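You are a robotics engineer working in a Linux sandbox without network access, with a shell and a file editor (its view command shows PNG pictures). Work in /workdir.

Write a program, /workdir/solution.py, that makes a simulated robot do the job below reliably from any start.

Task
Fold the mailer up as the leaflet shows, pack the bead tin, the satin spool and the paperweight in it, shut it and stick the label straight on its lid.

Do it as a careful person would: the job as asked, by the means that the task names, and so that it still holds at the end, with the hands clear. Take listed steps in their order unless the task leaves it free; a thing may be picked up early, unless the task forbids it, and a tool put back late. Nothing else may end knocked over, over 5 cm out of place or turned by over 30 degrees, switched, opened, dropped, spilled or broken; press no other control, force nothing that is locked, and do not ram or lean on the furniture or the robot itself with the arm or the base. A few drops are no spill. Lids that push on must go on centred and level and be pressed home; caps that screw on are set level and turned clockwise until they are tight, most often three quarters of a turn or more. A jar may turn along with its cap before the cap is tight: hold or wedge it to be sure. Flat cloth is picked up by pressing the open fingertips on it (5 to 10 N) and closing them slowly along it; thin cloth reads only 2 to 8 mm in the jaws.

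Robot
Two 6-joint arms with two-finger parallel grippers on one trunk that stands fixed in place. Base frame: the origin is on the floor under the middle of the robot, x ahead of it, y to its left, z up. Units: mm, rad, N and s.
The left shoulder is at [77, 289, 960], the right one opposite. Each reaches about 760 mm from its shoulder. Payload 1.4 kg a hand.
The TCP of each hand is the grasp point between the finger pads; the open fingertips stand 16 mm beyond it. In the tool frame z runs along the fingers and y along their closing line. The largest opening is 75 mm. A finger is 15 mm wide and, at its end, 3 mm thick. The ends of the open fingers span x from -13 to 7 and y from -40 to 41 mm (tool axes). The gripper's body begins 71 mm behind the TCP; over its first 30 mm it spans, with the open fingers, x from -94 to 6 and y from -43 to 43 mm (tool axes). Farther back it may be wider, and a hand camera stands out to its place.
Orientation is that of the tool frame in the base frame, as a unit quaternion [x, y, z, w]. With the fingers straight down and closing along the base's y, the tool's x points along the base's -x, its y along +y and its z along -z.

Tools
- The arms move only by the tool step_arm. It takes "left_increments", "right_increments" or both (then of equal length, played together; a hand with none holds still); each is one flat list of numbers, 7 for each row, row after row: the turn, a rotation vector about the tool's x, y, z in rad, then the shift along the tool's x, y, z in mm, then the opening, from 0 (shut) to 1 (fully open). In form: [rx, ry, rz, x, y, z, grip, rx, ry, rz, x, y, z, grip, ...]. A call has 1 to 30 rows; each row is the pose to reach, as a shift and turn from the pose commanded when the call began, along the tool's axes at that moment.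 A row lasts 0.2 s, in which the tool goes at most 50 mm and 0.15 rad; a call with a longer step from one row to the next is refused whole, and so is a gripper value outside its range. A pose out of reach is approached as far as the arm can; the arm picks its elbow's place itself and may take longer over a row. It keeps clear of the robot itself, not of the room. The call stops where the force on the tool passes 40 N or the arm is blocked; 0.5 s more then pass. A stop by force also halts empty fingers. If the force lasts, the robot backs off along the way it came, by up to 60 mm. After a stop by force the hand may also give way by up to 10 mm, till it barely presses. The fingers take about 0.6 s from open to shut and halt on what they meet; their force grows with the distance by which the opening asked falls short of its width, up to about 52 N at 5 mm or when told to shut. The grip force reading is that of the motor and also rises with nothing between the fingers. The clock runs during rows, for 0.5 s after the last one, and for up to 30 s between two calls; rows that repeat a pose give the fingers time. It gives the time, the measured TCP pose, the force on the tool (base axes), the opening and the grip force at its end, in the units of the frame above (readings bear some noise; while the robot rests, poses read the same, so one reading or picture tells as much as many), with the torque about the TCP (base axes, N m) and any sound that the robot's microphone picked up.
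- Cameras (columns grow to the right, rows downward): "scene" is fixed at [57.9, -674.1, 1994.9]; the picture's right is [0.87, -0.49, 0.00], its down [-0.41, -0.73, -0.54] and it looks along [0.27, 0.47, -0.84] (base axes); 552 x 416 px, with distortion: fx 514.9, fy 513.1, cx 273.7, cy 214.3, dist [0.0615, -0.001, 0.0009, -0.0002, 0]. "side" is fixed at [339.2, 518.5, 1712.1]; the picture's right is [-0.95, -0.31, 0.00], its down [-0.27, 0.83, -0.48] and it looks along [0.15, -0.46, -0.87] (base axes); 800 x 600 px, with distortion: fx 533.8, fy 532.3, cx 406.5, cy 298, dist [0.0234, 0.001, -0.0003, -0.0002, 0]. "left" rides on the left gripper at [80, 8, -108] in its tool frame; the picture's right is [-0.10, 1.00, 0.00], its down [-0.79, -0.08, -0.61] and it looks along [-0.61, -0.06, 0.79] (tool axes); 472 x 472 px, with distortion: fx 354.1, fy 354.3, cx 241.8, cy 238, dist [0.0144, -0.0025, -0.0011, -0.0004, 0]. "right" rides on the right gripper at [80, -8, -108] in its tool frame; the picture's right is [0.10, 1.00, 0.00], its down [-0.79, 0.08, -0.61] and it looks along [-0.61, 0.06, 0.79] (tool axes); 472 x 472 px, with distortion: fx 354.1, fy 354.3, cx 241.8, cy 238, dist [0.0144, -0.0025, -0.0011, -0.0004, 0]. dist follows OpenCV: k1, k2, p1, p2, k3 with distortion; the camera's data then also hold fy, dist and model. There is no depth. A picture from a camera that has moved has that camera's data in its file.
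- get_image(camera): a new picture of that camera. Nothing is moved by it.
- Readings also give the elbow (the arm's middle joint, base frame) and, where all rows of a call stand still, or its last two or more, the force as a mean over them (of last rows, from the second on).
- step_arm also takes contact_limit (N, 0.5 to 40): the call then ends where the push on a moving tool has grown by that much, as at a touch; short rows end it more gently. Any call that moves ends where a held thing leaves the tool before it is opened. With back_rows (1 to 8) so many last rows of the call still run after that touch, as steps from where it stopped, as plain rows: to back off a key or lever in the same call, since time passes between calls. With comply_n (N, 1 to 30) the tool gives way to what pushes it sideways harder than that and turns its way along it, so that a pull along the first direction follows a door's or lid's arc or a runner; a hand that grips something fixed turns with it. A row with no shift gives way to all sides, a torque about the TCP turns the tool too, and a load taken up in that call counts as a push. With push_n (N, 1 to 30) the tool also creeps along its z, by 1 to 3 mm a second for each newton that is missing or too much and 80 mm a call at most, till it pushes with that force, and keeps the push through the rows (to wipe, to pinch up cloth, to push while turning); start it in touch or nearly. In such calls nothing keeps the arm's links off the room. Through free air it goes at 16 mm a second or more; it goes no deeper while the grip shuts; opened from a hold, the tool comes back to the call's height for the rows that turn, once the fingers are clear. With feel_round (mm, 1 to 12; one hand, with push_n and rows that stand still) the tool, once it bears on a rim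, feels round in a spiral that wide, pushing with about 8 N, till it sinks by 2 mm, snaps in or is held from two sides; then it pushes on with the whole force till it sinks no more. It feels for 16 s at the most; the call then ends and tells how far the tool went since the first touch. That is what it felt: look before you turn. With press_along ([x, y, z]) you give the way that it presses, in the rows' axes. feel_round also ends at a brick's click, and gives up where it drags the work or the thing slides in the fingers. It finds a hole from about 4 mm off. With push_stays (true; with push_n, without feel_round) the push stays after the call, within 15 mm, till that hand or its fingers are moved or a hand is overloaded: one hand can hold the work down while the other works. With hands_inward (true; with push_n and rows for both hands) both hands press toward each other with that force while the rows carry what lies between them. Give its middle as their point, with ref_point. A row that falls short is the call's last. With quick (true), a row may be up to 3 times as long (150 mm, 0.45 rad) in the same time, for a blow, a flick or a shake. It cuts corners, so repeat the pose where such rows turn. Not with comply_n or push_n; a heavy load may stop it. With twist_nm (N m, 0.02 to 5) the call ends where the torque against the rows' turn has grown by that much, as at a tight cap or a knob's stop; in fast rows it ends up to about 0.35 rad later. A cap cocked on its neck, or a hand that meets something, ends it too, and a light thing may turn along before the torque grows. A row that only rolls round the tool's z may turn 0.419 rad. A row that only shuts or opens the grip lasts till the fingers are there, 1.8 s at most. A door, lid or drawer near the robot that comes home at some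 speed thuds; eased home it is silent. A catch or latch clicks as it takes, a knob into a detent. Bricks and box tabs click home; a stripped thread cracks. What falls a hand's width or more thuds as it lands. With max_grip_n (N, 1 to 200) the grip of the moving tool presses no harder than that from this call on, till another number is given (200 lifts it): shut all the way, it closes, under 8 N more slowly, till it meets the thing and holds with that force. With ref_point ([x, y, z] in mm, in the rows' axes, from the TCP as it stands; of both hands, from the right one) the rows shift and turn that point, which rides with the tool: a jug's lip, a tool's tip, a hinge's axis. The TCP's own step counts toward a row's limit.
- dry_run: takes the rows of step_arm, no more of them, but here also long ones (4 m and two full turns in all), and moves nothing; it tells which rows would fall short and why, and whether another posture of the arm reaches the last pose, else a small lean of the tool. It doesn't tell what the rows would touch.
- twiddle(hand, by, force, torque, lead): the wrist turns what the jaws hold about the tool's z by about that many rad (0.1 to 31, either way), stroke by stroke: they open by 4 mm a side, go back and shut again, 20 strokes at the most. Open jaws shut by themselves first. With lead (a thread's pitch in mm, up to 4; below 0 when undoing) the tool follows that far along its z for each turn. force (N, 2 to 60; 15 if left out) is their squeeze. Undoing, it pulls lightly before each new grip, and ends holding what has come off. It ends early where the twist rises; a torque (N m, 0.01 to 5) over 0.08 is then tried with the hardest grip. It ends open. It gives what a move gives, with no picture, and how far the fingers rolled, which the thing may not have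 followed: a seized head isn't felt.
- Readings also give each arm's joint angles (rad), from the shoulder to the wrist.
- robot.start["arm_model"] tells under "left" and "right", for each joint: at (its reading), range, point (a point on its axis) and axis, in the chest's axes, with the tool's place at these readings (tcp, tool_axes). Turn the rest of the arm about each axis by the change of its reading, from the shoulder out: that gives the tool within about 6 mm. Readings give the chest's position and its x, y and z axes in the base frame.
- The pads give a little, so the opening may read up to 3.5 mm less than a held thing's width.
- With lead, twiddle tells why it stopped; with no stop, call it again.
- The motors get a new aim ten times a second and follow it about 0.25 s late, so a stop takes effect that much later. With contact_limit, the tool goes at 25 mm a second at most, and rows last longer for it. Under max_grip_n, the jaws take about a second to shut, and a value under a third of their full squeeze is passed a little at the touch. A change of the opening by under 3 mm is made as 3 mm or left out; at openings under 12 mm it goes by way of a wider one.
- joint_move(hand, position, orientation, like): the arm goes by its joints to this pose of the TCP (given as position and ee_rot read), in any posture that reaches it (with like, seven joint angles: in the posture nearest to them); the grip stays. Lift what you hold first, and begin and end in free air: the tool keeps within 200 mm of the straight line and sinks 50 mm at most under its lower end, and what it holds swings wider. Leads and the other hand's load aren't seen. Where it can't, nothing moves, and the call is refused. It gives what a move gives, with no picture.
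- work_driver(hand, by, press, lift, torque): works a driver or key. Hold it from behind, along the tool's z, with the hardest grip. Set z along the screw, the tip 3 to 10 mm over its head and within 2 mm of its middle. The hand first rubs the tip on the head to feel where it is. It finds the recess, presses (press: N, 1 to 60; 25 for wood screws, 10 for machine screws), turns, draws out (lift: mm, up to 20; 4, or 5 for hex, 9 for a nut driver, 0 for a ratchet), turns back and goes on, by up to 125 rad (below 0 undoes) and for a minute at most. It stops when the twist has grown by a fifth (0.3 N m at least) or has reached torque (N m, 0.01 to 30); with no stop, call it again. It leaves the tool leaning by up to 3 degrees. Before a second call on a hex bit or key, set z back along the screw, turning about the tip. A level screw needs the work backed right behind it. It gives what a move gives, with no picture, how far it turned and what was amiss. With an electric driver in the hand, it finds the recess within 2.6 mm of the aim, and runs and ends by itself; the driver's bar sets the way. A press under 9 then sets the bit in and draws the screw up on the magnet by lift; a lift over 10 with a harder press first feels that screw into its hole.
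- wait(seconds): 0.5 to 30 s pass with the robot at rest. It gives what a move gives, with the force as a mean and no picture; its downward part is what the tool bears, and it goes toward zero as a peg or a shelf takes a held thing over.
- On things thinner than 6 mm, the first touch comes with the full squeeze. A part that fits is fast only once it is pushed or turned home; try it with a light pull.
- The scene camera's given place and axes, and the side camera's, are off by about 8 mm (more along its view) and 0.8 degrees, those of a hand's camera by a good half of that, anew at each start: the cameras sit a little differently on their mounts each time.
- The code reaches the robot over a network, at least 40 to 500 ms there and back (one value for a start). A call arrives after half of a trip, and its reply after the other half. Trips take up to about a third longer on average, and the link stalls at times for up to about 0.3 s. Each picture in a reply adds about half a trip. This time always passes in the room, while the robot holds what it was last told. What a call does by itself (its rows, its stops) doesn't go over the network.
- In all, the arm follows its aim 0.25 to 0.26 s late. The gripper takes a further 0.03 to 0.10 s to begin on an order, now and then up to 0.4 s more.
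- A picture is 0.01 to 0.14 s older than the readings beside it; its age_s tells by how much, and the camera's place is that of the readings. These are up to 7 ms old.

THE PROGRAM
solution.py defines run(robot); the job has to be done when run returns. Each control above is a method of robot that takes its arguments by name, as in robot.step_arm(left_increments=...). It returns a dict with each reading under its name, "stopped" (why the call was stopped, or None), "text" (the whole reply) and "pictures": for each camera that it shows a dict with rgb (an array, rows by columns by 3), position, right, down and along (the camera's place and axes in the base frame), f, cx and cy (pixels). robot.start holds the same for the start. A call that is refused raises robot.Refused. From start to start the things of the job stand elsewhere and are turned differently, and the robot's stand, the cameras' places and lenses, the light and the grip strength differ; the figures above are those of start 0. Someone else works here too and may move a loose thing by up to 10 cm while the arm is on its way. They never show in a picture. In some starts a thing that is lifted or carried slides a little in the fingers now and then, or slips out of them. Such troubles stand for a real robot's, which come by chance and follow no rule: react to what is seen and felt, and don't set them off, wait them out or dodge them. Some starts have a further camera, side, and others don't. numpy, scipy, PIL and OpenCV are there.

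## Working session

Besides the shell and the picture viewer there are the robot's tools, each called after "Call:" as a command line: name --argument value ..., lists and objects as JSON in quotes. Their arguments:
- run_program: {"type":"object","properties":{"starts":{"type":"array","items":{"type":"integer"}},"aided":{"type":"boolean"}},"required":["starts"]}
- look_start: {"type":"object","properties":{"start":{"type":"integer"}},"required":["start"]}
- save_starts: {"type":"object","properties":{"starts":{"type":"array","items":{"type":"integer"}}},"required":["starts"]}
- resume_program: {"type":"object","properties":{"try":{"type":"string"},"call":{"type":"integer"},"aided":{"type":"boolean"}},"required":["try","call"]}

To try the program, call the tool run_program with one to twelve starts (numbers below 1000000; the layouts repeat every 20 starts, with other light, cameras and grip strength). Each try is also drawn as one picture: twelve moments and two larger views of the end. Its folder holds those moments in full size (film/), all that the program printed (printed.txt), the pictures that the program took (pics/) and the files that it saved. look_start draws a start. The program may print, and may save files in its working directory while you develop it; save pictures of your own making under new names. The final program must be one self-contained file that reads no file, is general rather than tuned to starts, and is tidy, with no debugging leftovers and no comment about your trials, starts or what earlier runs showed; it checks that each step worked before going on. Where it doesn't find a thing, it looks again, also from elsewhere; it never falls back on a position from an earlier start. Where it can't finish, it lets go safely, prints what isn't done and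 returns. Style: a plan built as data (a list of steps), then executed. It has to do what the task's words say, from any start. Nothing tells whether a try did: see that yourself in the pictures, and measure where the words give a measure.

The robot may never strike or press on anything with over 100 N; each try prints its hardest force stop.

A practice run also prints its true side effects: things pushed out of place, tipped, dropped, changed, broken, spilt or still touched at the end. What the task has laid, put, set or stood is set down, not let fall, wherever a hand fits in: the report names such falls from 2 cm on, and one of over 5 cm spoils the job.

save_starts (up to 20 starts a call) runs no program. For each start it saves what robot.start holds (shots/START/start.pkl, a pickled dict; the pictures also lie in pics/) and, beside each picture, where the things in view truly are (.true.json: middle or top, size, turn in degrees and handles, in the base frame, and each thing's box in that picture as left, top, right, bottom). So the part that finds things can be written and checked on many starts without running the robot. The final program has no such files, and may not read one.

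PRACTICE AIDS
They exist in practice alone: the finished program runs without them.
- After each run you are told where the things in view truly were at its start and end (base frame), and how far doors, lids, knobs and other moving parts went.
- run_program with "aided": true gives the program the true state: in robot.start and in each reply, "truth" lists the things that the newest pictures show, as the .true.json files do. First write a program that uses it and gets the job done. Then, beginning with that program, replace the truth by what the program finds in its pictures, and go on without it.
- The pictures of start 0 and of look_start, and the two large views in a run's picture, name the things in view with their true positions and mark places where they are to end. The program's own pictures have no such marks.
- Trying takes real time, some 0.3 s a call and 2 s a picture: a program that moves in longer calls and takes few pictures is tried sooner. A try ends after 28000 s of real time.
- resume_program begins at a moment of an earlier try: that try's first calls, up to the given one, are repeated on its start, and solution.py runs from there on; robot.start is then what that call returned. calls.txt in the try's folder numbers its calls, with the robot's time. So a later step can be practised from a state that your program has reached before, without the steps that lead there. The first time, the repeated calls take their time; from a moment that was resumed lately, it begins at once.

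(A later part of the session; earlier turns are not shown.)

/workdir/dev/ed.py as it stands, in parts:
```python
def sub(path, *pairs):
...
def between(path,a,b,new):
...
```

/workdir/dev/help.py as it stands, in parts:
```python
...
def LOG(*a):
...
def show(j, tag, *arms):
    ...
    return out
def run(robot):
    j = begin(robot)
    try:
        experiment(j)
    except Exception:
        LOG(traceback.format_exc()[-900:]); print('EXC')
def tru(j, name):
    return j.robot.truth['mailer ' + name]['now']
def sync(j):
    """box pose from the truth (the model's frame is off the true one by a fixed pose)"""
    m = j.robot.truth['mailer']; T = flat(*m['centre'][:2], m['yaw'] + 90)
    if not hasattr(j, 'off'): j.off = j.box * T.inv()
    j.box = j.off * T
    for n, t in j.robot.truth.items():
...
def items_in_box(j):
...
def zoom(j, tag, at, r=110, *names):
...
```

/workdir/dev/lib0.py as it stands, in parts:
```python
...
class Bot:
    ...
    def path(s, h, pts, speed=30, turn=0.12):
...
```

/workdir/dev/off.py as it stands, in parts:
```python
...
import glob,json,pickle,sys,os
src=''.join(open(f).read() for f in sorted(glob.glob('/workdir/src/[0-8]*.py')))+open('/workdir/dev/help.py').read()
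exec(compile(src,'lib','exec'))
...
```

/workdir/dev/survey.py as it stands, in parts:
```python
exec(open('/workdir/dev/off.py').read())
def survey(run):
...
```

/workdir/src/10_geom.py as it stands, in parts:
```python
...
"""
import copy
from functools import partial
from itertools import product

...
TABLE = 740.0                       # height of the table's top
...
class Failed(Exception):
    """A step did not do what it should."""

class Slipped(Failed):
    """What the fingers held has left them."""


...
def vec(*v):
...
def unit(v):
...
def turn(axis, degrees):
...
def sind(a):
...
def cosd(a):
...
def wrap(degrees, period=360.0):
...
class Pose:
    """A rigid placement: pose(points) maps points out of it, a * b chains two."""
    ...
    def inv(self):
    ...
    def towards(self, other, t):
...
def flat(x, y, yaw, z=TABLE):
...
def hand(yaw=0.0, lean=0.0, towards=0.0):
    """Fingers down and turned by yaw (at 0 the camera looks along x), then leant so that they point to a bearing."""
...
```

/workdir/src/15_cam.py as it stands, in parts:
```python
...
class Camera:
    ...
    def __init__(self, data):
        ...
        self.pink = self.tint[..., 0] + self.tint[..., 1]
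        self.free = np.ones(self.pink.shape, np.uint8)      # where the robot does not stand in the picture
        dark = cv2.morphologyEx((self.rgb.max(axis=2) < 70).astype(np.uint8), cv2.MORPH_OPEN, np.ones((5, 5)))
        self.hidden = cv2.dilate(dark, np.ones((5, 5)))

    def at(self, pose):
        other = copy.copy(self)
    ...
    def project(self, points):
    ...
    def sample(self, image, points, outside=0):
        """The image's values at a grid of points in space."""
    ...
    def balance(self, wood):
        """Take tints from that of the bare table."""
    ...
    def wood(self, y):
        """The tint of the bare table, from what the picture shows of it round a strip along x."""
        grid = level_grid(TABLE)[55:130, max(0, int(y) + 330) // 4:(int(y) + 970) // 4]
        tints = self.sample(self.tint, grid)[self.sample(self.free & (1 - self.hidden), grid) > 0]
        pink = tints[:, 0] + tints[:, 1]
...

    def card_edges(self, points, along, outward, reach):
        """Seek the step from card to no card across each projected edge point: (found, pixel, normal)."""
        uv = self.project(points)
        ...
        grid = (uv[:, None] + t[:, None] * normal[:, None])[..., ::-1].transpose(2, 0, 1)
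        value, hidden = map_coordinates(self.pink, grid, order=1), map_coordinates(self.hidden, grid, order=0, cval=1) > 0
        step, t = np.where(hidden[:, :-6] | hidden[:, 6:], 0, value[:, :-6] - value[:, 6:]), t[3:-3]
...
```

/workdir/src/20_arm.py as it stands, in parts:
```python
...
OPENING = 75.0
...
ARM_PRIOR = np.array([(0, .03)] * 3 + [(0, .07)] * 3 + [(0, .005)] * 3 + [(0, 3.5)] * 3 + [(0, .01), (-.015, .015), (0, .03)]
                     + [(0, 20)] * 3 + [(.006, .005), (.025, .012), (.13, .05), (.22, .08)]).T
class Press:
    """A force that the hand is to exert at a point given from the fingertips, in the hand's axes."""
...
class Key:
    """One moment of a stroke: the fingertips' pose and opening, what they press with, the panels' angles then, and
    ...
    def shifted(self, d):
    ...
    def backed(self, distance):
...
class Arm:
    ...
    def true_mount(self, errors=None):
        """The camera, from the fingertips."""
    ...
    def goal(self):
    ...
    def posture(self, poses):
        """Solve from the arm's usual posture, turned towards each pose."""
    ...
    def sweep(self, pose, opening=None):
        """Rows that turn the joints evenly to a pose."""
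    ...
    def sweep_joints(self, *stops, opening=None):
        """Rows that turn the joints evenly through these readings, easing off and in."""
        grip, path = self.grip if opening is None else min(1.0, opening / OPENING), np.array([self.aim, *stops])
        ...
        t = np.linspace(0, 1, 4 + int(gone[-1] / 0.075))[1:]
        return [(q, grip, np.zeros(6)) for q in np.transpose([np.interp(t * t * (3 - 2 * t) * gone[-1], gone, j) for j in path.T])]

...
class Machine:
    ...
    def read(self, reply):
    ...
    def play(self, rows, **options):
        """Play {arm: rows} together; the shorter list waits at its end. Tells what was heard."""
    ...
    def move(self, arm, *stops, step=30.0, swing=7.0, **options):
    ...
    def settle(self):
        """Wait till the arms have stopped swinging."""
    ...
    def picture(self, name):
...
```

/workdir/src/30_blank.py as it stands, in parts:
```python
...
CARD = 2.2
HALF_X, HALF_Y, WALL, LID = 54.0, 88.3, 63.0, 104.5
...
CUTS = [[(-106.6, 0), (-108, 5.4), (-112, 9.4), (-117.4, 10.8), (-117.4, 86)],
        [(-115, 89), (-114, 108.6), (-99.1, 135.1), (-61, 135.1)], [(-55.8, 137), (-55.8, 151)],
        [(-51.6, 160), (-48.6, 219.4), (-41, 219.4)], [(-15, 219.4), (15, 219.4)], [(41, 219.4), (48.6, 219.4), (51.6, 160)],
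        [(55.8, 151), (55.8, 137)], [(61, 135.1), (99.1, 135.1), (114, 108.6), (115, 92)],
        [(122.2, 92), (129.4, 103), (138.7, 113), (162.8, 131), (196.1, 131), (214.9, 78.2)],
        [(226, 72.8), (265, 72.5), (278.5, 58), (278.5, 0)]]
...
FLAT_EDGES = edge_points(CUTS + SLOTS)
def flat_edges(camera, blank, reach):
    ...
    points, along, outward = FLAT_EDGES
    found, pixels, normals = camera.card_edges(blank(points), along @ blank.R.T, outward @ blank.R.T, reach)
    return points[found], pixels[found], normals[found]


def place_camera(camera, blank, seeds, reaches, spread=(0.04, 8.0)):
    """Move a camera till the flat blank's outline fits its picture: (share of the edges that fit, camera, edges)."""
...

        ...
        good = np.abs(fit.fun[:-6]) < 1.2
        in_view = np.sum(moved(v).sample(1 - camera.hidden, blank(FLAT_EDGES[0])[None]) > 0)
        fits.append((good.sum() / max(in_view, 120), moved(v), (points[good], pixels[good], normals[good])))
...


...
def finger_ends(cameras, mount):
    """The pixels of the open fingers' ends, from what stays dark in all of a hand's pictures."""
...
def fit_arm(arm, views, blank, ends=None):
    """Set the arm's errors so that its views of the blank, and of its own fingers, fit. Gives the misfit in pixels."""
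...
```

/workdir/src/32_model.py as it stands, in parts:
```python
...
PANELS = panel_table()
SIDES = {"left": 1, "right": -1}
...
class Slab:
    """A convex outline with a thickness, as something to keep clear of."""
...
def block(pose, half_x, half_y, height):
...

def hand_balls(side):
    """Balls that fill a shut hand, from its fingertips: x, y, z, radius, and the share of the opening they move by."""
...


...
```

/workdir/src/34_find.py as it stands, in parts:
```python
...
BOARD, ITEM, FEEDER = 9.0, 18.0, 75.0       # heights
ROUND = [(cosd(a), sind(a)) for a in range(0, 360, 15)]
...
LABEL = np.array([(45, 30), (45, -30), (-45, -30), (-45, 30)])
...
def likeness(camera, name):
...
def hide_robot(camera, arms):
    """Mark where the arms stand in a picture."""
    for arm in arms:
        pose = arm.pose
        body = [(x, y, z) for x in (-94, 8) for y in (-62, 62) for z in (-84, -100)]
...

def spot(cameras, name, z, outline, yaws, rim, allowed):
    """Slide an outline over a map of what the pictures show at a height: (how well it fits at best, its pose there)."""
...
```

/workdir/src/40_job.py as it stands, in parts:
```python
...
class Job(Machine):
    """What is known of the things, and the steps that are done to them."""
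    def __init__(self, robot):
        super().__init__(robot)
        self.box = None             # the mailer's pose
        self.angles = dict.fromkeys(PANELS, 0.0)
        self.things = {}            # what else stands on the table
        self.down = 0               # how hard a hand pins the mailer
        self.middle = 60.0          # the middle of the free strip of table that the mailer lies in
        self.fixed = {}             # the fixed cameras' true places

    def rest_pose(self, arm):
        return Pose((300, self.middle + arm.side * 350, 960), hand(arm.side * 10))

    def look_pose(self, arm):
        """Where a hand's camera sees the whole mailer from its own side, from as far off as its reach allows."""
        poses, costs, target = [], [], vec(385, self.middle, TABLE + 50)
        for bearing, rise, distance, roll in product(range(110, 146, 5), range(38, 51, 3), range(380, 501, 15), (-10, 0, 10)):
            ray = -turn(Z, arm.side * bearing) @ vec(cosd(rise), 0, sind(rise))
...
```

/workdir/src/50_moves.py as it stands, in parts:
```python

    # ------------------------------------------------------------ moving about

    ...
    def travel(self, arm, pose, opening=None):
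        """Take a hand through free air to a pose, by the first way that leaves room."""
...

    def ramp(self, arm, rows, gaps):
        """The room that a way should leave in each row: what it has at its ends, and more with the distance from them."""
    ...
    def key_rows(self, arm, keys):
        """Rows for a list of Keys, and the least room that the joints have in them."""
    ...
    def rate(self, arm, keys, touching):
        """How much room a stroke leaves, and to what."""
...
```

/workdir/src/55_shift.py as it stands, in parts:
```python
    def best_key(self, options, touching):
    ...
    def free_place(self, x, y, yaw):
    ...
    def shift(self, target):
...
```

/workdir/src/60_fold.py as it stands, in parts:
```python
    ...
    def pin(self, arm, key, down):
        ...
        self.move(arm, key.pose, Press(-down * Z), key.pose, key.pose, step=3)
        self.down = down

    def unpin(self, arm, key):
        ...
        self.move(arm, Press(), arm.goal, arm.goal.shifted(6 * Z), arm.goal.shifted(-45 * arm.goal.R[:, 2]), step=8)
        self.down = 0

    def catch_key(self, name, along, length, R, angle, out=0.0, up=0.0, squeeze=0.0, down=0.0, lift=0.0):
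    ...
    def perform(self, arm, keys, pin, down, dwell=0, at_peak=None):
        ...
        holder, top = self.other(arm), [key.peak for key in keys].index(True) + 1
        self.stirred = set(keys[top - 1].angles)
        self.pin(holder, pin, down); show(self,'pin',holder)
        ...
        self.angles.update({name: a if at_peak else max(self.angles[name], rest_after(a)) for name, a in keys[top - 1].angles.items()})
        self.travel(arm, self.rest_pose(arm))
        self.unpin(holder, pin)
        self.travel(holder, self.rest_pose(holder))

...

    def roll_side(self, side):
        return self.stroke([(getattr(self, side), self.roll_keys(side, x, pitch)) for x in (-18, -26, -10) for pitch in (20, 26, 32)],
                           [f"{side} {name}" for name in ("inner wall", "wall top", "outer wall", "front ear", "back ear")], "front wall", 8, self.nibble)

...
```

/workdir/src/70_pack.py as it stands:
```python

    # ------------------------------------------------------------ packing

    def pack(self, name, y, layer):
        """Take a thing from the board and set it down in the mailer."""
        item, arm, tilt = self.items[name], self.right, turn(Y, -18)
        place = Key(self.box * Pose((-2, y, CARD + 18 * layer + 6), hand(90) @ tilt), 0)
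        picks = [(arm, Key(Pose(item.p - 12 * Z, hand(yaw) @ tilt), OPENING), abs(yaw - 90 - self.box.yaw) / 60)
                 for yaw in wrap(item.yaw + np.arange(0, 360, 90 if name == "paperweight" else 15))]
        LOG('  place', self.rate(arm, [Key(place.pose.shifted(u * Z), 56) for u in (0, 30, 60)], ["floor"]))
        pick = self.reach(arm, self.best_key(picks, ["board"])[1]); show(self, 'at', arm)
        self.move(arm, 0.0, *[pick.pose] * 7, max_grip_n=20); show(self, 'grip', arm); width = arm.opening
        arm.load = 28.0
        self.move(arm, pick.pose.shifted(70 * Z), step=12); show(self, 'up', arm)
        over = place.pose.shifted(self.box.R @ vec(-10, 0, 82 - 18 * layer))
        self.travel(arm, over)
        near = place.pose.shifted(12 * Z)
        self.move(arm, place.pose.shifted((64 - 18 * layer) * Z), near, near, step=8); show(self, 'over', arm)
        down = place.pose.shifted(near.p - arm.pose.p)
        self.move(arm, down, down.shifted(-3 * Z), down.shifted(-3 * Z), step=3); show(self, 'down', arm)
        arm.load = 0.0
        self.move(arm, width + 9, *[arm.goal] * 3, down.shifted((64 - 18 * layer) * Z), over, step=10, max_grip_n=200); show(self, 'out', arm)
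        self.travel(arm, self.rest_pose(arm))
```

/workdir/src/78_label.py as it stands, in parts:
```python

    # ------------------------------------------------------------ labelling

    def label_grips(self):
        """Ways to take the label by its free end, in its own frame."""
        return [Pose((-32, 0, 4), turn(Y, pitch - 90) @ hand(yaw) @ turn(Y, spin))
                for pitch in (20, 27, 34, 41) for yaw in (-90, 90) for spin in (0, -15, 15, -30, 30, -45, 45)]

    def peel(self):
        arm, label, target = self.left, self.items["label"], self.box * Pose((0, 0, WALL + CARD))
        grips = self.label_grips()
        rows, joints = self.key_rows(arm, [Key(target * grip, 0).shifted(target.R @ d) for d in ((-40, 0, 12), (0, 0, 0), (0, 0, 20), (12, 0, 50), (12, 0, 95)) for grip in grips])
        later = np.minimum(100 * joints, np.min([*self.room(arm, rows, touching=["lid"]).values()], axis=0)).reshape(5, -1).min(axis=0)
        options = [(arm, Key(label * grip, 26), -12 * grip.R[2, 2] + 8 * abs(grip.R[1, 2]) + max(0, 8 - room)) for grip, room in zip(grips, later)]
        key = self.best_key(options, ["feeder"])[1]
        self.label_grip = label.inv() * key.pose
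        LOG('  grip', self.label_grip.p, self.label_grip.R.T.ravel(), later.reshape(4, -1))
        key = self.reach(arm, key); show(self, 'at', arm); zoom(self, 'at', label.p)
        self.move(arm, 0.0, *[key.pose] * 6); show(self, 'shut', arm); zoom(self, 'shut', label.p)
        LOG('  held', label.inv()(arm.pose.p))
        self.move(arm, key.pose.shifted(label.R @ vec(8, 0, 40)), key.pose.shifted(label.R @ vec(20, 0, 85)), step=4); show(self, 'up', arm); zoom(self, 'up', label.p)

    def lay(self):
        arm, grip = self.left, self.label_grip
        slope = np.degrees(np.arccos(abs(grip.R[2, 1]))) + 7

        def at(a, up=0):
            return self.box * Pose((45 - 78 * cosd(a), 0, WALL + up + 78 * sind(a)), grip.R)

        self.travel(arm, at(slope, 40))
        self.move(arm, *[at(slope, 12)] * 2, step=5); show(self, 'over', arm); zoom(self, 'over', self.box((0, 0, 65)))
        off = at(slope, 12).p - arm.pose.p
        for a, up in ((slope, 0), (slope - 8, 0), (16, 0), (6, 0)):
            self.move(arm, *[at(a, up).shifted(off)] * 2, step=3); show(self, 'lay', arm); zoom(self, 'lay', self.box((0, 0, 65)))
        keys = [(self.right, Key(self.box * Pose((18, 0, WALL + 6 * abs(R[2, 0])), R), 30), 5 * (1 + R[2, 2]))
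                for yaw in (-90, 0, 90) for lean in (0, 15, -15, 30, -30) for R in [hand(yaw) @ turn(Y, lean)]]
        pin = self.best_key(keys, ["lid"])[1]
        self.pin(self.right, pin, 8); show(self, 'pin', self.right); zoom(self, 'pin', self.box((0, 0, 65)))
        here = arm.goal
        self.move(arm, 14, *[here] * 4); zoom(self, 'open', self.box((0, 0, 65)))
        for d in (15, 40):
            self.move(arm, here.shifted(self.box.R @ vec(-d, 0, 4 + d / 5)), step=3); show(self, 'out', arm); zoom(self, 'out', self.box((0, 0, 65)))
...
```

View /workdir/v/m.jpg

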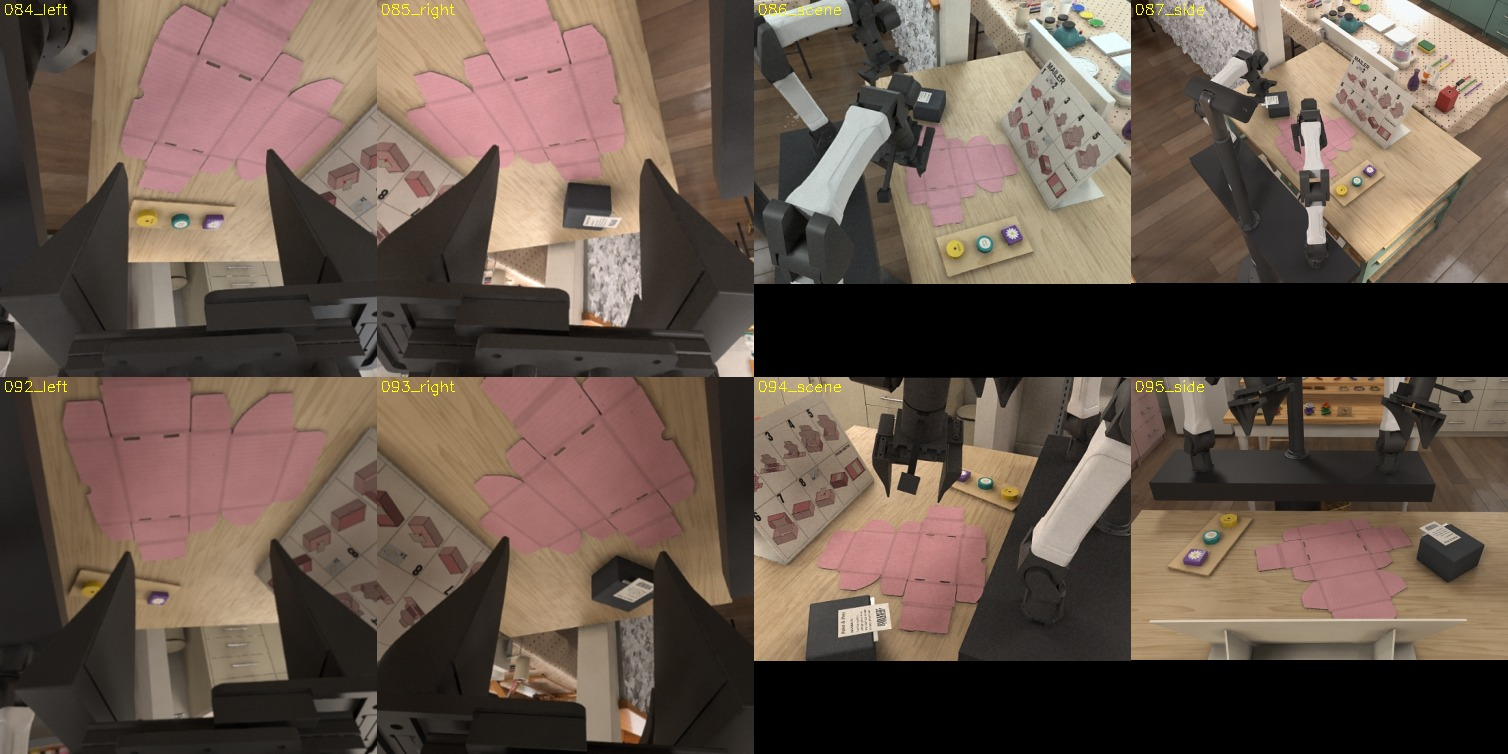

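```bash
cd /workdir && grep -h "^left\|^right" runs/081*/log.txt | cut -c1-16 | tr '\n' ';'; grep -n "def spot_blank" -A24 src_old1/*.py | cut -d- -f3- | head -40
cat > /tmp/p1.py <<'EOF'
import sys; sys.path.insert(0,'/workdir/dev')
from ed import *
import os; os.chdir('/workdir/src')
sub('10_geom.py',("import copy\nfrom functools","import copy\nfrom collections import Counter, namedtuple\nfrom functools"),
('class Slipped(Failed):','class Unfinished(Exception):\n    """The job cannot be taken further."""\n\n\nclass Slipped(Failed):'))
sub('15_cam.py',
("""        self.free = np.ones(self.pink.shape, np.uint8)      # where the robot does not stand in the picture
        dark = cv2.morphologyEx((self.rgb.max(axis=2) < 70).astype(np.uint8), cv2.MORPH_OPEN, np.ones((5, 5)))
        self.hidden = cv2.dilate(dark, np.ones((5, 5)))
""","""        dark = cv2.morphologyEx((self.rgb.max(axis=2) < 70).astype(np.uint8), cv2.MORPH_OPEN, np.ones((5, 5)))
        self.lit = 1 - cv2.dilate(dark, np.ones((5, 5)))
        self.free = self.lit                # where the robot does not stand in the picture, as far as is known
"""),
("self.free & (1 - self.hidden)","self.free & self.lit"),
('''    def card_edges(self, points, along, outward, reach):
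        """Seek the step from card to no card across each projected edge point: (found, pixel, normal)."""''',
'''    def steps(self, image, points, along, outward, reach):
        """Seek the step down in an image across each projected edge point: (found, pixel, normal)."""'''),
("map_coordinates(self.pink, grid, order=1), map_coordinates(self.hidden, grid, order=0, cval=1) > 0","map_coordinates(image, grid, order=1), map_coordinates(self.free, grid, order=0) == 0"))
sub('30_blank.py',("camera.card_edges(blank(points)","camera.steps(camera.pink, blank(points)"),("sample(1 - camera.hidden, blank","sample(camera.free, blank"))
sub('20_arm.py',('''        """Rows that turn the joints evenly through these readings, easing off and in."""''','''        """Rows that turn the joints evenly through these readings, easing off and in. The opening changes on the way."""'''),
("""        return [(q, grip, np.zeros(6)) for q in np.transpose([np.interp(t * t * (3 - 2 * t) * gone[-1], gone, j) for j in path.T])]""",
"""        way = np.transpose([np.interp(t * t * (3 - 2 * t) * gone[-1], gone, j) for j in path.T])
        return [(q, grip if share > 0.45 else self.grip, np.zeros(6)) for q, share in zip(way, t)]"""))
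sub('34_find.py',('''    """Mark where the arms stand in a picture."""
''','''    """Mark where the arms stand in a picture."""
    camera.free = np.ones_like(camera.lit)
'''))
open('34_find.py','a').write('''

def closed(outline):
    return np.vstack([outline, outline[:1]])


def fit_solid(camera, name, outline, height, pose):
    """Move an upright prism, given by its top, till its rim fits a picture: (the share of the rim that fits, its pose)."""
    image, corners = likeness(camera, name), np.array([(x, y, z) for z in (0, -height) for x, y in outline])
    for reach in (16, 10, 6, 4):
        hull = corners[cv2.convexHull(np.float32(camera.project(pose(corners))), returnPoints=False)[:, 0]]
        sides = [(a, b) for a, b in zip(hull, np.roll(hull, -1, axis=0)) if np.linalg.norm(b - a) > 1]
        points, along = np.swapaxes([(a + (b - a) * t, unit(b - a)) for a, b in sides
                                     for t in np.linspace(0, 1, 3 + int(np.linalg.norm(b - a) / 4))[1:-1]], 0, 1)
        found, pixels, normals = camera.steps(image, pose(points), along @ pose.R.T, (points + Z * height / 2) @ pose.R.T, reach)
        fit = least_squares(lambda v: np.r_[((camera.project((pose * flat(*v, 0))(points)) - pixels) * normals).sum(axis=1)[found], v / 10],
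                            np.zeros(3), loss="cauchy", f_scale=reach / 5)
        pose = pose * flat(*fit.x, 0)
    return np.sum(np.abs(fit.fun[:-3]) < 2.5) / len(points), pose


def find_solid(camera, name, outline, height, near, yaws):
    """Where a picture shows a thing, within a hand's width of where it is thought to be."""
    rough = spot([camera], name, near.p[2], closed(outline), yaws, 12, lambda grid: np.linalg.norm(grid - near.p, axis=2) < 130)[1]
    share, pose = fit_solid(camera, name, outline, height, rough)
    LOG('  solid', name, round(share, 2), pose.p, round(pose.yaw, 1), solid_error(name, pose))
    if share < 0.5:
        raise Failed(f"the {name} is not to be seen where it should be")
    return pose
''')
between('40_job.py','        self.box = None ','    # ------------------------------------------------------------ moving about','''        self.box = None             # the mailer's pose
        self.angles = dict.fromkeys(PANELS, 0.0)
        self.stirred = set()        # the panels that have been worked on since the last look
        self.edge = None            # the table's near edge
        self.things = {}            # what else stands on the table, as something to keep clear of
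        self.items = {}             # the poses of the tops of the things to pack, and of the label
        self.fixed = {}             # the fixed cameras' true places
        self.woods = {}             # how each camera shows the bare table
        self.rests = {}
        self.holder, self.down = None, 0    # the hand that pins the mailer, and how hard
        self.done = set()           # what has been done that no look can tell
        self.tries = Counter()

''')
sub('40_job.py',('''    def ramp(self''','''    def leave(self, arm):
        self.travel(arm, self.rest_pose(arm), OPENING)

    def let_go(self):
        """After a mishap: stop pressing, open the fingers a little, draw the hands back and take them away."""
        self.stirred.add("floor")
        for arm in sorted(self.arms, key=lambda arm: arm.name == self.holder):
            arm.load = 0.0
            for away in (-arm.pose.R[:, 2], Z, unit(Z - arm.pose.R[:, 2])):
                try:
                    if not self.resting(arm):
                        here = arm.pose
                        self.move(arm, Press(), here, arm.opening + 14, here, here, here.shifted(45 * away), step=8, max_grip_n=200)
                        self.leave(arm)
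                except (Failed, self.robot.Refused) as trouble:
                    print(f"drawing back: {trouble}")
        self.holder, self.down = None, 0

    def ramp(self'''))
for f in ('50_moves.py','55_shift.py','60_fold.py','75_lid.py'):
    s=open(f).read()
    s=s.replace("self.travel(arm, self.rest_pose(arm))","self.leave(arm)").replace("self.travel(holder, self.rest_pose(holder))","self.leave(holder)")
    open(f,'w').write(s)
sub('60_fold.py',("        self.down = down\n","        self.holder, self.down = arm.name, down\n"),("        self.down = 0\n","        self.holder, self.down = None, 0\n"),
("        self.stirred = set(keys[top - 1].angles)","        self.stirred |= set(keys[top - 1].angles)"),
("""    def roll_side(self, side):
""","""    def roll_side(self, side):
        self.done.discard(side + " tabs")
"""))
open('45_look.py','w').write('''
    # ------------------------------------------------------------ looking

    def rest_pose(self, arm):
        """Where a hand waits, and its camera sees the whole mailer from its own side, from as far off as its reach allows."""
        y = 40 * round(self.box.p[1] / 40)
        if (arm.name, y) not in self.rests:
            poses, costs, target = [], [], vec(385, y, TABLE + 50)
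            for bearing, rise, distance, roll in product(range(110, 146, 5), range(38, 51, 3), range(380, 501, 15), (-10, 0, 10)):
                ray = -turn(Z, arm.side * bearing) @ vec(cosd(rise), 0, sind(rise))
                R = turn(ray, roll) @ hand(arm.side * bearing + 180, 64 - rise, arm.side * bearing + 180)
                poses.append(Pose(target - distance * ray - R @ arm.true_mount().p, R))
                costs.append(((bearing - 120) / 10) ** 2 + ((rise - 46) / 4) ** 2 + (roll / 12) ** 2 - distance / 20)
            self.rests[arm.name, y] = poses[np.argmin(np.where(arm.posture(poses)[1] > 0.1, costs, np.inf))]
        return self.rests[arm.name, y]

    def resting(self, arm):
        return np.linalg.norm(arm.goal.p - self.rest_pose(arm).p) < 12

    def view(self, name):
        """A picture with its camera's true place."""
        camera, arm = self.picture(name), getattr(self, name, None)
        camera.pose = arm.pose * arm.true_mount() if arm else self.fixed.get(name, camera.pose)
        hide_robot(camera, self.arms)
        if self.woods.get(name) is None:
            self.woods[name] = camera.wood(80)
        if self.woods[name] is None:
            camera.free[:] = 0
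        else:
            camera.balance(self.woods[name])
        return camera

    def views(self):
        for arm in self.arms:
            if not self.resting(arm):
                self.leave(arm)
        self.settle()
        return [self.view(name) for name in ("left", "right", *self.fixed)]

    def aside(self, arm, wide):
        return arm.sweep(Pose((300, arm.side * wide, 960), hand(arm.side * 10)), OPENING)

    def find_blank(self):
        """Take the hands aside, and find the flat blank and, by it, the fixed cameras."""
        names, self.fixed = [name for name in self.robot.start["pictures"] if name not in ("left", "right")], {}
        for wide in (430, 520, 330):
            self.play({arm: self.aside(arm, wide) for arm in self.arms})
            cameras = [self.view(name) for name in names]
            half = [point for cut in CUTS for point in cut]
            score, self.box = spot(cameras, "mailer", TABLE, np.array(half + [(x, -y) for x, y in half[::-1]]), range(-60, 61, 2), 20,
                                   lambda grid: grid[..., 0] > 150)
            for name, camera in zip(names, cameras):
                share, placed, _ = place_camera(camera, self.box, [np.zeros(6)], (14, 8, 5, 3), (0.015, 8))
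                LOG(' blank', name, round(score, 2), round(share, 2), self.box.p, round(self.box.yaw))
                if share > 0.4:
                    self.fixed[name] = placed.pose
            if self.fixed:
                return cameras
        raise Failed("the mailer is not to be seen")

    def view_poses(self, arm, count):
        """Joint readings from which a hand sees the blank well, as unlike each other as its reach allows."""
        rng = np.random.default_rng(0)
        poses = []
        for _ in range(600):
            R = hand(rng.uniform(-110, 110)) @ turn(Y, rng.uniform(-5, 35)) @ turn(X, rng.uniform(-25, 25))
            target = self.box((rng.uniform(-20, 90), rng.uniform(-60, 60), 0))
            pose = Pose(target - R @ (unit(vec(-0.4, 0, 0.92)) * rng.uniform(230, 300) + vec(80, 0, -124)), R)
            if pose.p[2] > 835 and pose.p[0] > 270 and self.box.inv()(pose.p)[0] < 150:
                poses.append(pose)
        q, room = arm.posture(poses)
        q = q[room > 0.12]
        scaled = q * vec(2, 2, 1.5, 2, 2, 1)
        chosen = [int(np.argmin(np.abs(q[:, 5]) + np.abs(q[:, 4] - 1.57)))]
        while len(chosen) < min(count, len(q)):
            chosen.append(int(np.linalg.norm(scaled[:, None] - scaled[chosen], axis=2).min(axis=1).argmax()))
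        return q[sorted(chosen, key=lambda i: q[i, 5])]

    def calibrate(self, arm):
        """Look at the blank from many postures, last from the hand's place of rest, and fit the arm's errors to that."""
        views, seeds = [], [vec(a, b, 0, 0, 0, 0) for a in (0, -2, 2) for b in (0, -2, 2)]
        arm.errors = ARM_PRIOR[0].copy()
        for q in [*self.view_poses(arm, 9), None]:
            self.play({arm: arm.sweep(self.rest_pose(arm)) if q is None else arm.sweep_joints(q)})
            self.settle()
            camera = self.picture(arm.name).at(arm.pose * arm.true_mount())
            share, placed, edges = place_camera(camera, self.box, seeds, (30 if len(views) < 3 else 14, 14, 8, 5, 4))
            if share > 0.62:
                views.append((arm.q, arm.drift, placed, edges))
                fit_arm(arm, views, self.box)
        misfit = fit_arm(arm, views, self.box, finger_ends([v[2] for v in views], arm.true_mount())) if len(views) > 5 else np.inf
        LOG(arm.name, len(views), round(misfit, 2), (arm.errors - ARM_PRIOR[0]) / ARM_PRIOR[1])
        if misfit > 2.5:
            raise Failed(f"the {arm.name} hand's pictures of the blank do not fit together")

    def on_table(self, grid):
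        return (self.edge.inv()(grid)[..., 0] > 10) & (self.things["leaflet"].distance(grid) > 10) & (grid[..., 0] < self.things["leaflet"].pose.p[0] + 40)

    def survey(self, cameras):
        """Find the table's edge and what stands round the mailer."""
        blank = self.box(FLAT_EDGES[0])[:, 0]
        self.edge = spot(cameras, "table", TABLE, np.array([(30, 260), (0, 260), (0, -260), (30, -260)]), range(-12, 13, 2), 30,
                         lambda grid: (np.abs(grid[..., 0] - blank.min() + 35) < 50) & (np.abs(grid[..., 1] - self.box.p[1]) < 40))[1]
        foot = spot(cameras, "leaflet", TABLE, np.array([(60, 205), (0, 205), (0, -205), (60, -205)]), range(-20, 21, 2), 30,
                    lambda grid: grid[..., 0] > self.box.p[0] + 200)[1]
        self.things = {"leaflet": Slab(foot * Pose(R=turn(Y, -66)), [(-20, 260), (340, 260), (340, -260), (-20, -260)], -100, 4)}
        self.find_items(cameras)
        row = np.array([self.items[name].p for name in ITEMS])
        along = np.linalg.svd(row - row.mean(axis=0))[2][0]
        self.things["board"] = block(flat(*row.mean(axis=0)[:2], np.degrees(np.arctan2(along[1], along[0]))), 133, 63, BOARD + 1)
        self.find_feeder(cameras)
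        LOG(' survey edge', self.edge.p, round(self.edge.yaw), 'foot', foot.p, round(foot.yaw), 'board', self.things["board"].pose.p, round(self.things["board"].pose.yaw))

    def find_items(self, cameras):
        for name in (name for name in ITEMS if name not in self.done):
            score, pose = spot(cameras, name, TABLE + 22, closed(26 * np.array(ROUND)), [0], 14, self.on_table)
            LOG('  item', name, round(score, 2), solid_error(name, pose))
            if score > 0.08:
                self.note_item(name, pose)
            elif name not in self.items:
                raise Failed(f"the {name} is not to be seen")

    def note_item(self, name, pose):
        on_board = "board" not in self.things or self.things["board"].distance(vec(*pose.p[:2], TABLE)) < 0
        self.items[name] = flat(*pose.p[:2], pose.yaw, TABLE + ITEM + BOARD * on_board)
        self.things[name] = Slab(flat(*pose.p[:2], 0), 29 * np.array(ROUND[::3]), -50, ITEM + BOARD)

    def find_feeder(self, cameras):
        """Find the label's feeder, and look at the label from above."""
        arm, square = self.left, 62 * np.array([(1, 1), (1, -1), (-1, -1), (-1, 1)])
        score, feeder = spot(cameras, "feeder", TABLE + FEEDER / 2, closed(square), range(-45, 45, 10), 20,
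                             lambda grid: self.on_table(grid) & (self.edge.inv()(grid)[..., 0] > 50))
        LOG('  feeder', round(score, 2), feeder.p)
        self.things["feeder"] = block(flat(*feeder.p[:2], feeder.yaw), 80, 80, FEEDER + 1)
        near, mount = flat(feeder.p[0] - 25, feeder.p[1], 0, TABLE + FEEDER), arm.true_mount()
        Rs = [hand(yaw) @ turn(Y, lean) for lean in (0, 10, -10, 20, -20) for yaw in (0, 25, -25, 50)]
        poses = [Pose(near.p - R @ (mount.p + 270 * unit(vec(-0.34, 0, 0.94))), R) for R in Rs]
        self.travel(arm, poses[np.argmax(np.minimum(arm.posture(poses)[1], 0.15))], OPENING)
        self.settle()
        self.items["label"] = find_solid(self.view(arm.name), "label", LABEL, 0, near, range(-60, 61, 5))
        self.things["feeder"] = block(self.items["label"] * Pose((39, 0, -FEEDER)), 62, 62, FEEDER + 1)

    def set_up(self):
        def measure():
            cameras = self.find_blank()
            for arm in self.arms:
                self.calibrate(arm)
                if arm is self.left:
                    self.play({arm: self.aside(arm, 480)})
            self.play({self.left: self.left.sweep(self.rest_pose(self.left))})
            for name, camera in zip([name for name in self.robot.start["pictures"] if name not in ("left", "right")], cameras):
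                camera.pose = self.fixed.get(name, camera.pose)
            self.survey(cameras + self.views())
            self.done.add("set up")

        return 0, measure

    def look(self):
        self.cameras = self.views()
        self.estimate(self.cameras)
        self.stirred = set()
''')
open('70_pack.py','w').write('''
    # ------------------------------------------------------------ packing

    def grasp_key(self, name):
        """The Key in which the right hand takes a thing by its sides, leaning so that it will fit into the mailer."""
        item = self.items[name]
        keys = [(self.right, Key(Pose(item.p - 12 * Z, hand(yaw) @ STOOP), OPENING), abs(yaw - 90 - self.box.yaw) / 60)
                for yaw in wrap(item.yaw + np.arange(0, 360, 90 if name == "paperweight" else 15))]
        return self.best_key(keys, [name, "board"])[2]

    def see_item(self, name, near):
        self.settle()
        return find_solid(self.view("right"), name, ITEMS[name], ITEM, near, range(-45, 45, 10) if name == "paperweight" else [0])

    def pick(self, name):
        """Go over a thing, and look till it is where the hand is headed for. Then lift it."""
        arm = self.right
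        self.find_items(self.cameras)
        for _ in range(4):
            before = self.items[name]
            self.travel(arm, self.grasp_key(name).backed(60).pose, OPENING)
            self.note_item(name, self.see_item(name, before))
            if np.linalg.norm(self.items[name].p - before.p) < 10 and abs(wrap(self.items[name].yaw - before.yaw, 90)) < 15:
                break
        key = self.reach(arm, self.grasp_key(name)); show(self, 'at', arm)
        self.move(arm, 0.0, *[key.pose] * 7, max_grip_n=20); show(self, 'grip', arm)
        if not 42 < arm.opening < 54:
            raise Failed(f"the fingers have not got the {name} squarely")
        arm.load = 28.0
        del self.things[name]
        self.move(arm, key.pose.shifted(70 * Z), step=12); show(self, 'up', arm)

    def pack(self, name, y, layer):
        """Take a thing from the board and set it down in the mailer."""
        def put():
            self.pick(name)
            self.travel(arm, over)
            near, width = place.shifted(12 * Z), arm.opening
            self.move(arm, rim, near, near, step=8); show(self, 'over', arm)
            down = place.shifted(near.p - arm.pose.p)
            self.move(arm, down, down.shifted(-3 * Z), down.shifted(-3 * Z), step=3); show(self, 'down', arm)
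            arm.load = 0.0
            self.move(arm, width + 9, *[arm.goal] * 3, down.shifted(rim.p - place.p), over, OPENING, over, over, step=10, max_grip_n=200); show(self, 'out', arm)
            self.done.add(name); items_in_box(self)
            self.leave(arm)

        arm, place = self.right, self.box * Pose((-2, y, CARD + ITEM * layer + 6), hand(90) @ STOOP)
        rim, over = place.shifted((64 - ITEM * layer) * Z), place.shifted(self.box.R @ vec(-10, 0, 82 - ITEM * layer))
        room = self.rate(arm, [Key(pose, 56) for pose in (place, place.towards(rim, 0.5), rim, over)], ["floor"])
        LOG('  place', room)
        return 16 - min(16, room[0]), put
''')
sub('32_model.py',('''def hand_balls(side):''','''STOOP = turn(Y, -18)                # leans a hand so that its body is over its fingertips


def hand_balls(side):'''))
open('78_label.py','w').write('''
    # ------------------------------------------------------------ labelling

    def label_key(self):
        """How well, and in what Key, the left hand can take the label by its free end and lay it on the lid."""
        arm, lid = self.left, self.box * Pose((0, 0, WALL + CARD))
        grips = [Pose((-15 - 13 * cosd(pitch), 0, 13 * sind(pitch)), turn(Y, pitch - 90) @ hand(yaw) @ turn(Y, spin))
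                 for pitch in (20, 27, 34, 41, 48) for yaw in (-90, 90) for spin in range(-60, 61, 15)]
        rows, joints = self.key_rows(arm, [Key(lid * grip.shifted(d), 0) for d in ((-40, 0, 12), (0, 0, 0), (12, 0, 45), (12, 0, 85)) for grip in grips])
        later = np.min([100 * joints, *self.room(arm, rows, touching=LID_PANELS).values()], axis=0).reshape(4, -1).min(axis=0)
        later = np.minimum(later, 100 * arm.posture([self.items["label"] * grip.shifted((20, 0, 85)) for grip in grips])[1])
        options = [(arm, Key(self.items["label"] * grip, 56), -12 * grip.R[2, 2] + 8 * abs(grip.R[1, 2]) + 2 * max(0, 8 - room)) for grip, room in zip(grips, later)]
        return self.best_key(options, ["feeder"])[::2]

    def peel(self):
        """Pinch the label's free end and lift it off its feeder. Tells where the fingertips hold it."""
        self.find_feeder(self.cameras)
        arm, label, key = self.left, self.items["label"], self.label_key()[1]
        grip = label.inv() * key.pose
        key = self.reach(arm, key); show(self, 'at', arm); zoom(self, 'at', label.p)
        self.move(arm, 0.0, *[key.pose] * 6); show(self, 'shut', arm); zoom(self, 'shut', label.p)
        LOG('  held', label.inv()(arm.pose.p), grip.p, grip.R[:, 2])
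        self.move(arm, key.pose.shifted(label.R @ vec(8, 0, 40)), key.pose.shifted(label.R @ vec(20, 0, 85)), step=4); show(self, 'up', arm); zoom(self, 'up', label.p)
        return grip

    def dab_key(self, x, arms):
        """How well, by which hand and in what Key two fingertips can best bear on the lid."""
        keys = [(arm, Key(self.box * Pose((x, 0, WALL + CARD + 6 * abs(R[2, 0])), R), 30), 5 * (1 + R[2, 2]) + abs(yaw) / 30)
                for arm in arms for yaw in (-90, -45, 0, 45, 90) for lean in (0, 15, -15, 30, -30) for R in [hand(yaw) @ turn(Y, lean)]]
        return self.best_key(keys, ["lid"])

    def lay(self, grip):
        """Set the label's far end on the lid, let the rest down after it, and hold it there while the left hand lets go."""
        def at(a, up=0):
            return self.box * grip.shifted((60 - 60 * cosd(a), 0, WALL + CARD + up + 60 * sind(a)))

        arm, slope = self.left, np.degrees(np.arccos(abs(grip.R[2, 1]))) + 7
        arm.load = 55.0
        self.travel(arm, at(slope, 45))
        arm.load = 0.0
        self.move(arm, *[at(slope, 12)] * 2, step=5); show(self, 'over', arm); zoom(self, 'over', self.box((0, 0, 65)))
        off = at(slope, 12).p - arm.pose.p
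        self.move(arm, *[at(a).shifted(off) for a in (*np.linspace(slope, 0, 5), 0)], step=3); show(self, 'lay', arm); zoom(self, 'lay', self.box((0, 0, 65)), 110, 'right', *self.fixed)
        pin = self.dab_key(18, [self.right])[2]
        self.pin(self.right, pin, 8); show(self, 'pin', self.right); zoom(self, 'pin', self.box((0, 0, 65)))
        here = arm.goal
        self.move(arm, 14, *[here] * 4, *[here.shifted(self.box.R @ vec(-d, 0, 4 + d / 5)) for d in (15, 40)], step=3); show(self, 'out', arm); zoom(self, 'out', self.box((0, 0, 65)))
        self.leave(arm)
        self.unpin(self.right, pin)
        self.leave(self.right)
        self.done.add("label")

    def lay_label(self):
        return self.label_key()[0], lambda: self.lay(self.peel())

    def press_label(self):
        def dab():
            for x in (30, 0, -30):
                self.pin(arm, key.shifted(x * self.box.R[:, 0]), 10); show(self, 'dab', arm)
                self.unpin(arm, key)
            self.leave(arm); zoom(self, 'end', self.box((0, 0, 65)))
            self.done.add("label pressed")

        cost, arm, key = self.dab_key(0, self.arms)
        return cost, dab
''')
sub('32_model.py',('''COVER = ''','''LID_PANELS = ["lid", "tuck", "front wall", "left lid wing", "right lid wing"]
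COVER = '''))
open('80_plan.py','w').write('''
    # ------------------------------------------------------------ working through the plan

    def near(self, place):
        off = self.box.p - place.p
        return abs(off[0]) < 15 and abs(off[1]) < 45 and abs(wrap(self.box.yaw - place.yaw)) < 8

    def attempt(self, step):
        """Slide the mailer to the first of the step's places that leaves the hands room, and do the step."""
        here, options, first = self.box, [], self.tries[step.name] // 2
        for i in range(len(step.places)):
            place = self.free_place(*step.places[(first + i) % len(step.places)])
            self.box = here if self.near(place) else place
            options.append((*step.way(self), place))
            self.box = here
            LOG('  option', place.p[:2], round(place.yaw), round(options[-1][0], 1))
            if options[-1][0] <= step.fair:
                break
        cost, action, place = min(options, key=lambda option: option[0]) if options else (*step.way(self), None)
        if place and not self.near(place):
            for _ in range(3):
                if not self.near(place):
                    self.shift(place)
                    self.look()
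            cost, action = step.way(self)
        if cost > 60:
            raise Failed("the hands have no room for it")
        action()

    def work(self, steps):
        """Do each step till it is seen to be done, having made good what it needs."""
        for step in steps:
            while not step.done(self, self.tries[step.name]):
                if self.tries[step.name] >= step.tries:
                    raise Unfinished(f"could not {step.name}")
                self.work(step.needs)
                LOG('##', step.name, self.tries[step.name], 'call', self.robot.n)
                try:
                    self.attempt(step)
                except (Failed, self.robot.Refused) as trouble:
                    print(f"{step.name}: {trouble}"); LOG('!! ', step.name, trouble)
                    self.let_go()
                self.tries[step.name] += 1
                if "set up" in self.done:
                    self.look()

    def rolled(self, side):
        return self.angles[side + " wall top"] + self.angles[side + " inner wall"]

    def locked(self, side):
        return self.angles[side + " outer wall"] >= 82 and self.rolled(side) >= 165


# ---------------------------------------------------------------- the plan

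# done(job, tries) tells whether the step has worked; way(job) gives how tight it is and the action. places are those
# (x, y, yaw) that the mailer may be slid to for it, fair is the tightness at which a place is taken without more ado.
Step = namedtuple("Step", "name done way places fair needs tries", defaults=((), 12, (), 5))

ASKEW = [(370, 40, -25), (345, 40, -25), (400, 40, 0), (370, 40, 25)]
SQUARE = [(383, 40, 0), (400, 40, 10), (365, 40, -10)]
NEAR = [(360, 40, 0), (380, 40, -12), (380, 40, 12)]
PACKING = [(360, 70, -28), (345, 40, -35), (375, 40, -15)]
LABELLING = [(385, 100, -25), (385, 100, -40), (385, 100, 0), (385, 100, 20)]


def bent(panel, angle):
    """Card springs back, so a little less is asked for after each try."""
    return lambda job, tries: job.angles[panel] >= angle - 2 * tries


def noted(what):
    return lambda job, tries: what in job.done


def ear_steps(*sides):
    return [Step(f"fold in the {ear}", bent(ear, 80), partial(Job.fold_ear, ear=ear), SQUARE, 20)
            for end in ("back", "front") for side in sides for ear in [f"{side} {end} ear"]]


def side_steps(side):
    start = Step(f"crease the {side} side", lambda job, tries: job.rolled(side) >= 25 - tries, partial(Job.start_side, side=side), SQUARE, 20)
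    walls = [Step("square the front wall", bent("front wall", 86), Job.raise_front, SQUARE, 30),
             Step("square the back wall", bent("back wall", 86), Job.raise_back, SQUARE, 45)]
    roll = Step(f"roll the {side} side", lambda job, tries: job.locked(side), partial(Job.roll_side, side=side), SQUARE, 14,
                [start, *ear_steps(side), *walls])
    return [roll, Step(f"lock the {side} tabs", lambda job, tries: job.locked(side) and side + " tabs" in job.done,
                       partial(Job.seat, side=side), SQUARE, 20, [roll])]


FLAPS = [Step("fold the tuck flap", bent("tuck", 62), Job.fold_tuck, NEAR, 30),
         *[Step(f"fold the {side} wing", bent(side + " lid wing", 88), partial(Job.fold_wing, side=side), NEAR, 20) for side in SIDES]]
PLAN = [Step("find the things", noted("set up"), Job.set_up, tries=3),
        Step("start the back wall", bent("back wall", 22), partial(Job.start_wall, end="back"), ASKEW),
        Step("start the front wall", bent("front wall", 30), partial(Job.start_wall, end="front"), ASKEW),
        Step("raise the front wall", bent("front wall", 86), Job.raise_front, ASKEW),
        Step("lift the back wall", bent("back wall", 52), Job.lift_back, ASKEW),
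        Step("raise the back wall", bent("back wall", 86), Job.raise_back, ASKEW),
        *ear_steps("right", "left"), *side_steps("right"), *side_steps("left"),
        *[Step(f"pack the {name}", noted(name), partial(Job.pack, name=name, y=y, layer=layer), PACKING, 20)
          for name, y, layer in (("paperweight", 33, 0), ("satin spool", -33, 0), ("bead tin", 33, 1))],
        *FLAPS,
        Step("shut the lid", bent("lid", 86), Job.shut, LABELLING, 14, FLAPS),
        Step("lay the label on the lid", noted("label"), Job.lay_label, LABELLING, 24),
        Step("press the label on", noted("label pressed"), Job.press_label)]
''')
open('90_run.py','w').write('''

def run(robot):
    job = Job(robot)
    for i, step in enumerate(PLAN):
        try:
            job.work([step])
        except (Unfinished, Failed, robot.Refused) as trouble:
            job.let_go()
            print(f"Stopped: {trouble}. Not done: {'; '.join(step.name for step in PLAN[i:])}.")
            return
    print("The mailer is folded, packed, shut and labelled.")
''')
EOF
python3 /tmp/p1.py; cat src/[0-9]*.py > /tmp/all.py; python3 -m py_compile /tmp/all.py && echo ok
```

```text
left 9 0.53 [-0.;right 9 0.73 [-0;left 9 0.46 [-0.;right 9 0.38 [ 0;left 9 0.57 [-0.;right 8 0.44 [-0;left 9 0.42 [-0.;right 9 0.47 [-0;left 9 0.42 [-0.;right 9 0.57 [ 0;left 9 0.43 [-0.;right 9 0.44 [-0;left 6 0.52 [ 0.;right 9 0.4 [-0.;left 9 0.42 [ 0.;right 9 0.63 [ 0;okTraceback (most recent call last):
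  File "/tmp/p1.py", line 59, in <module>
    between('40_job.py','        self.box = None ','    # ------------------------------------------------------------ moving about','''        self.box = None             # the mailer's pose
    ~~~~~~~^^^^^^^^^^^^^^^^^^^^^^^^^^^^^^^^^^^^^^^^^^^^^^^^^^^^^^^^^^^^^^^^^^^^^^^^^^^^^^^^^^^^^^^^^^^^^^^^^^^^^^^^^^^^^^^^^^^^^^^^^^^^^^^^^^^^^^^^^^^^^^^^^^^^^^^^^^^^^^^^^^^^^^^^^^^^^^^^^^^^
            self.angles = dict.fromkeys(PANELS, 0.0)
            ^^^^^^^^^^^^^^^^^^^^^^^^^^^^^^^^^^^^^^^^
    ...<10 lines>...
    
    
    ''')
    ^^^^
  File "/workdir/dev/ed.py", line 8, in between
    s=open(path).read(); i=s.index(a); k=s.index(b,i) if b else len(s); open(path,'w').write(s[:i]+new+s[k:])
                                         ~~~~~~~^^^^^
ValueError: substring not found
```

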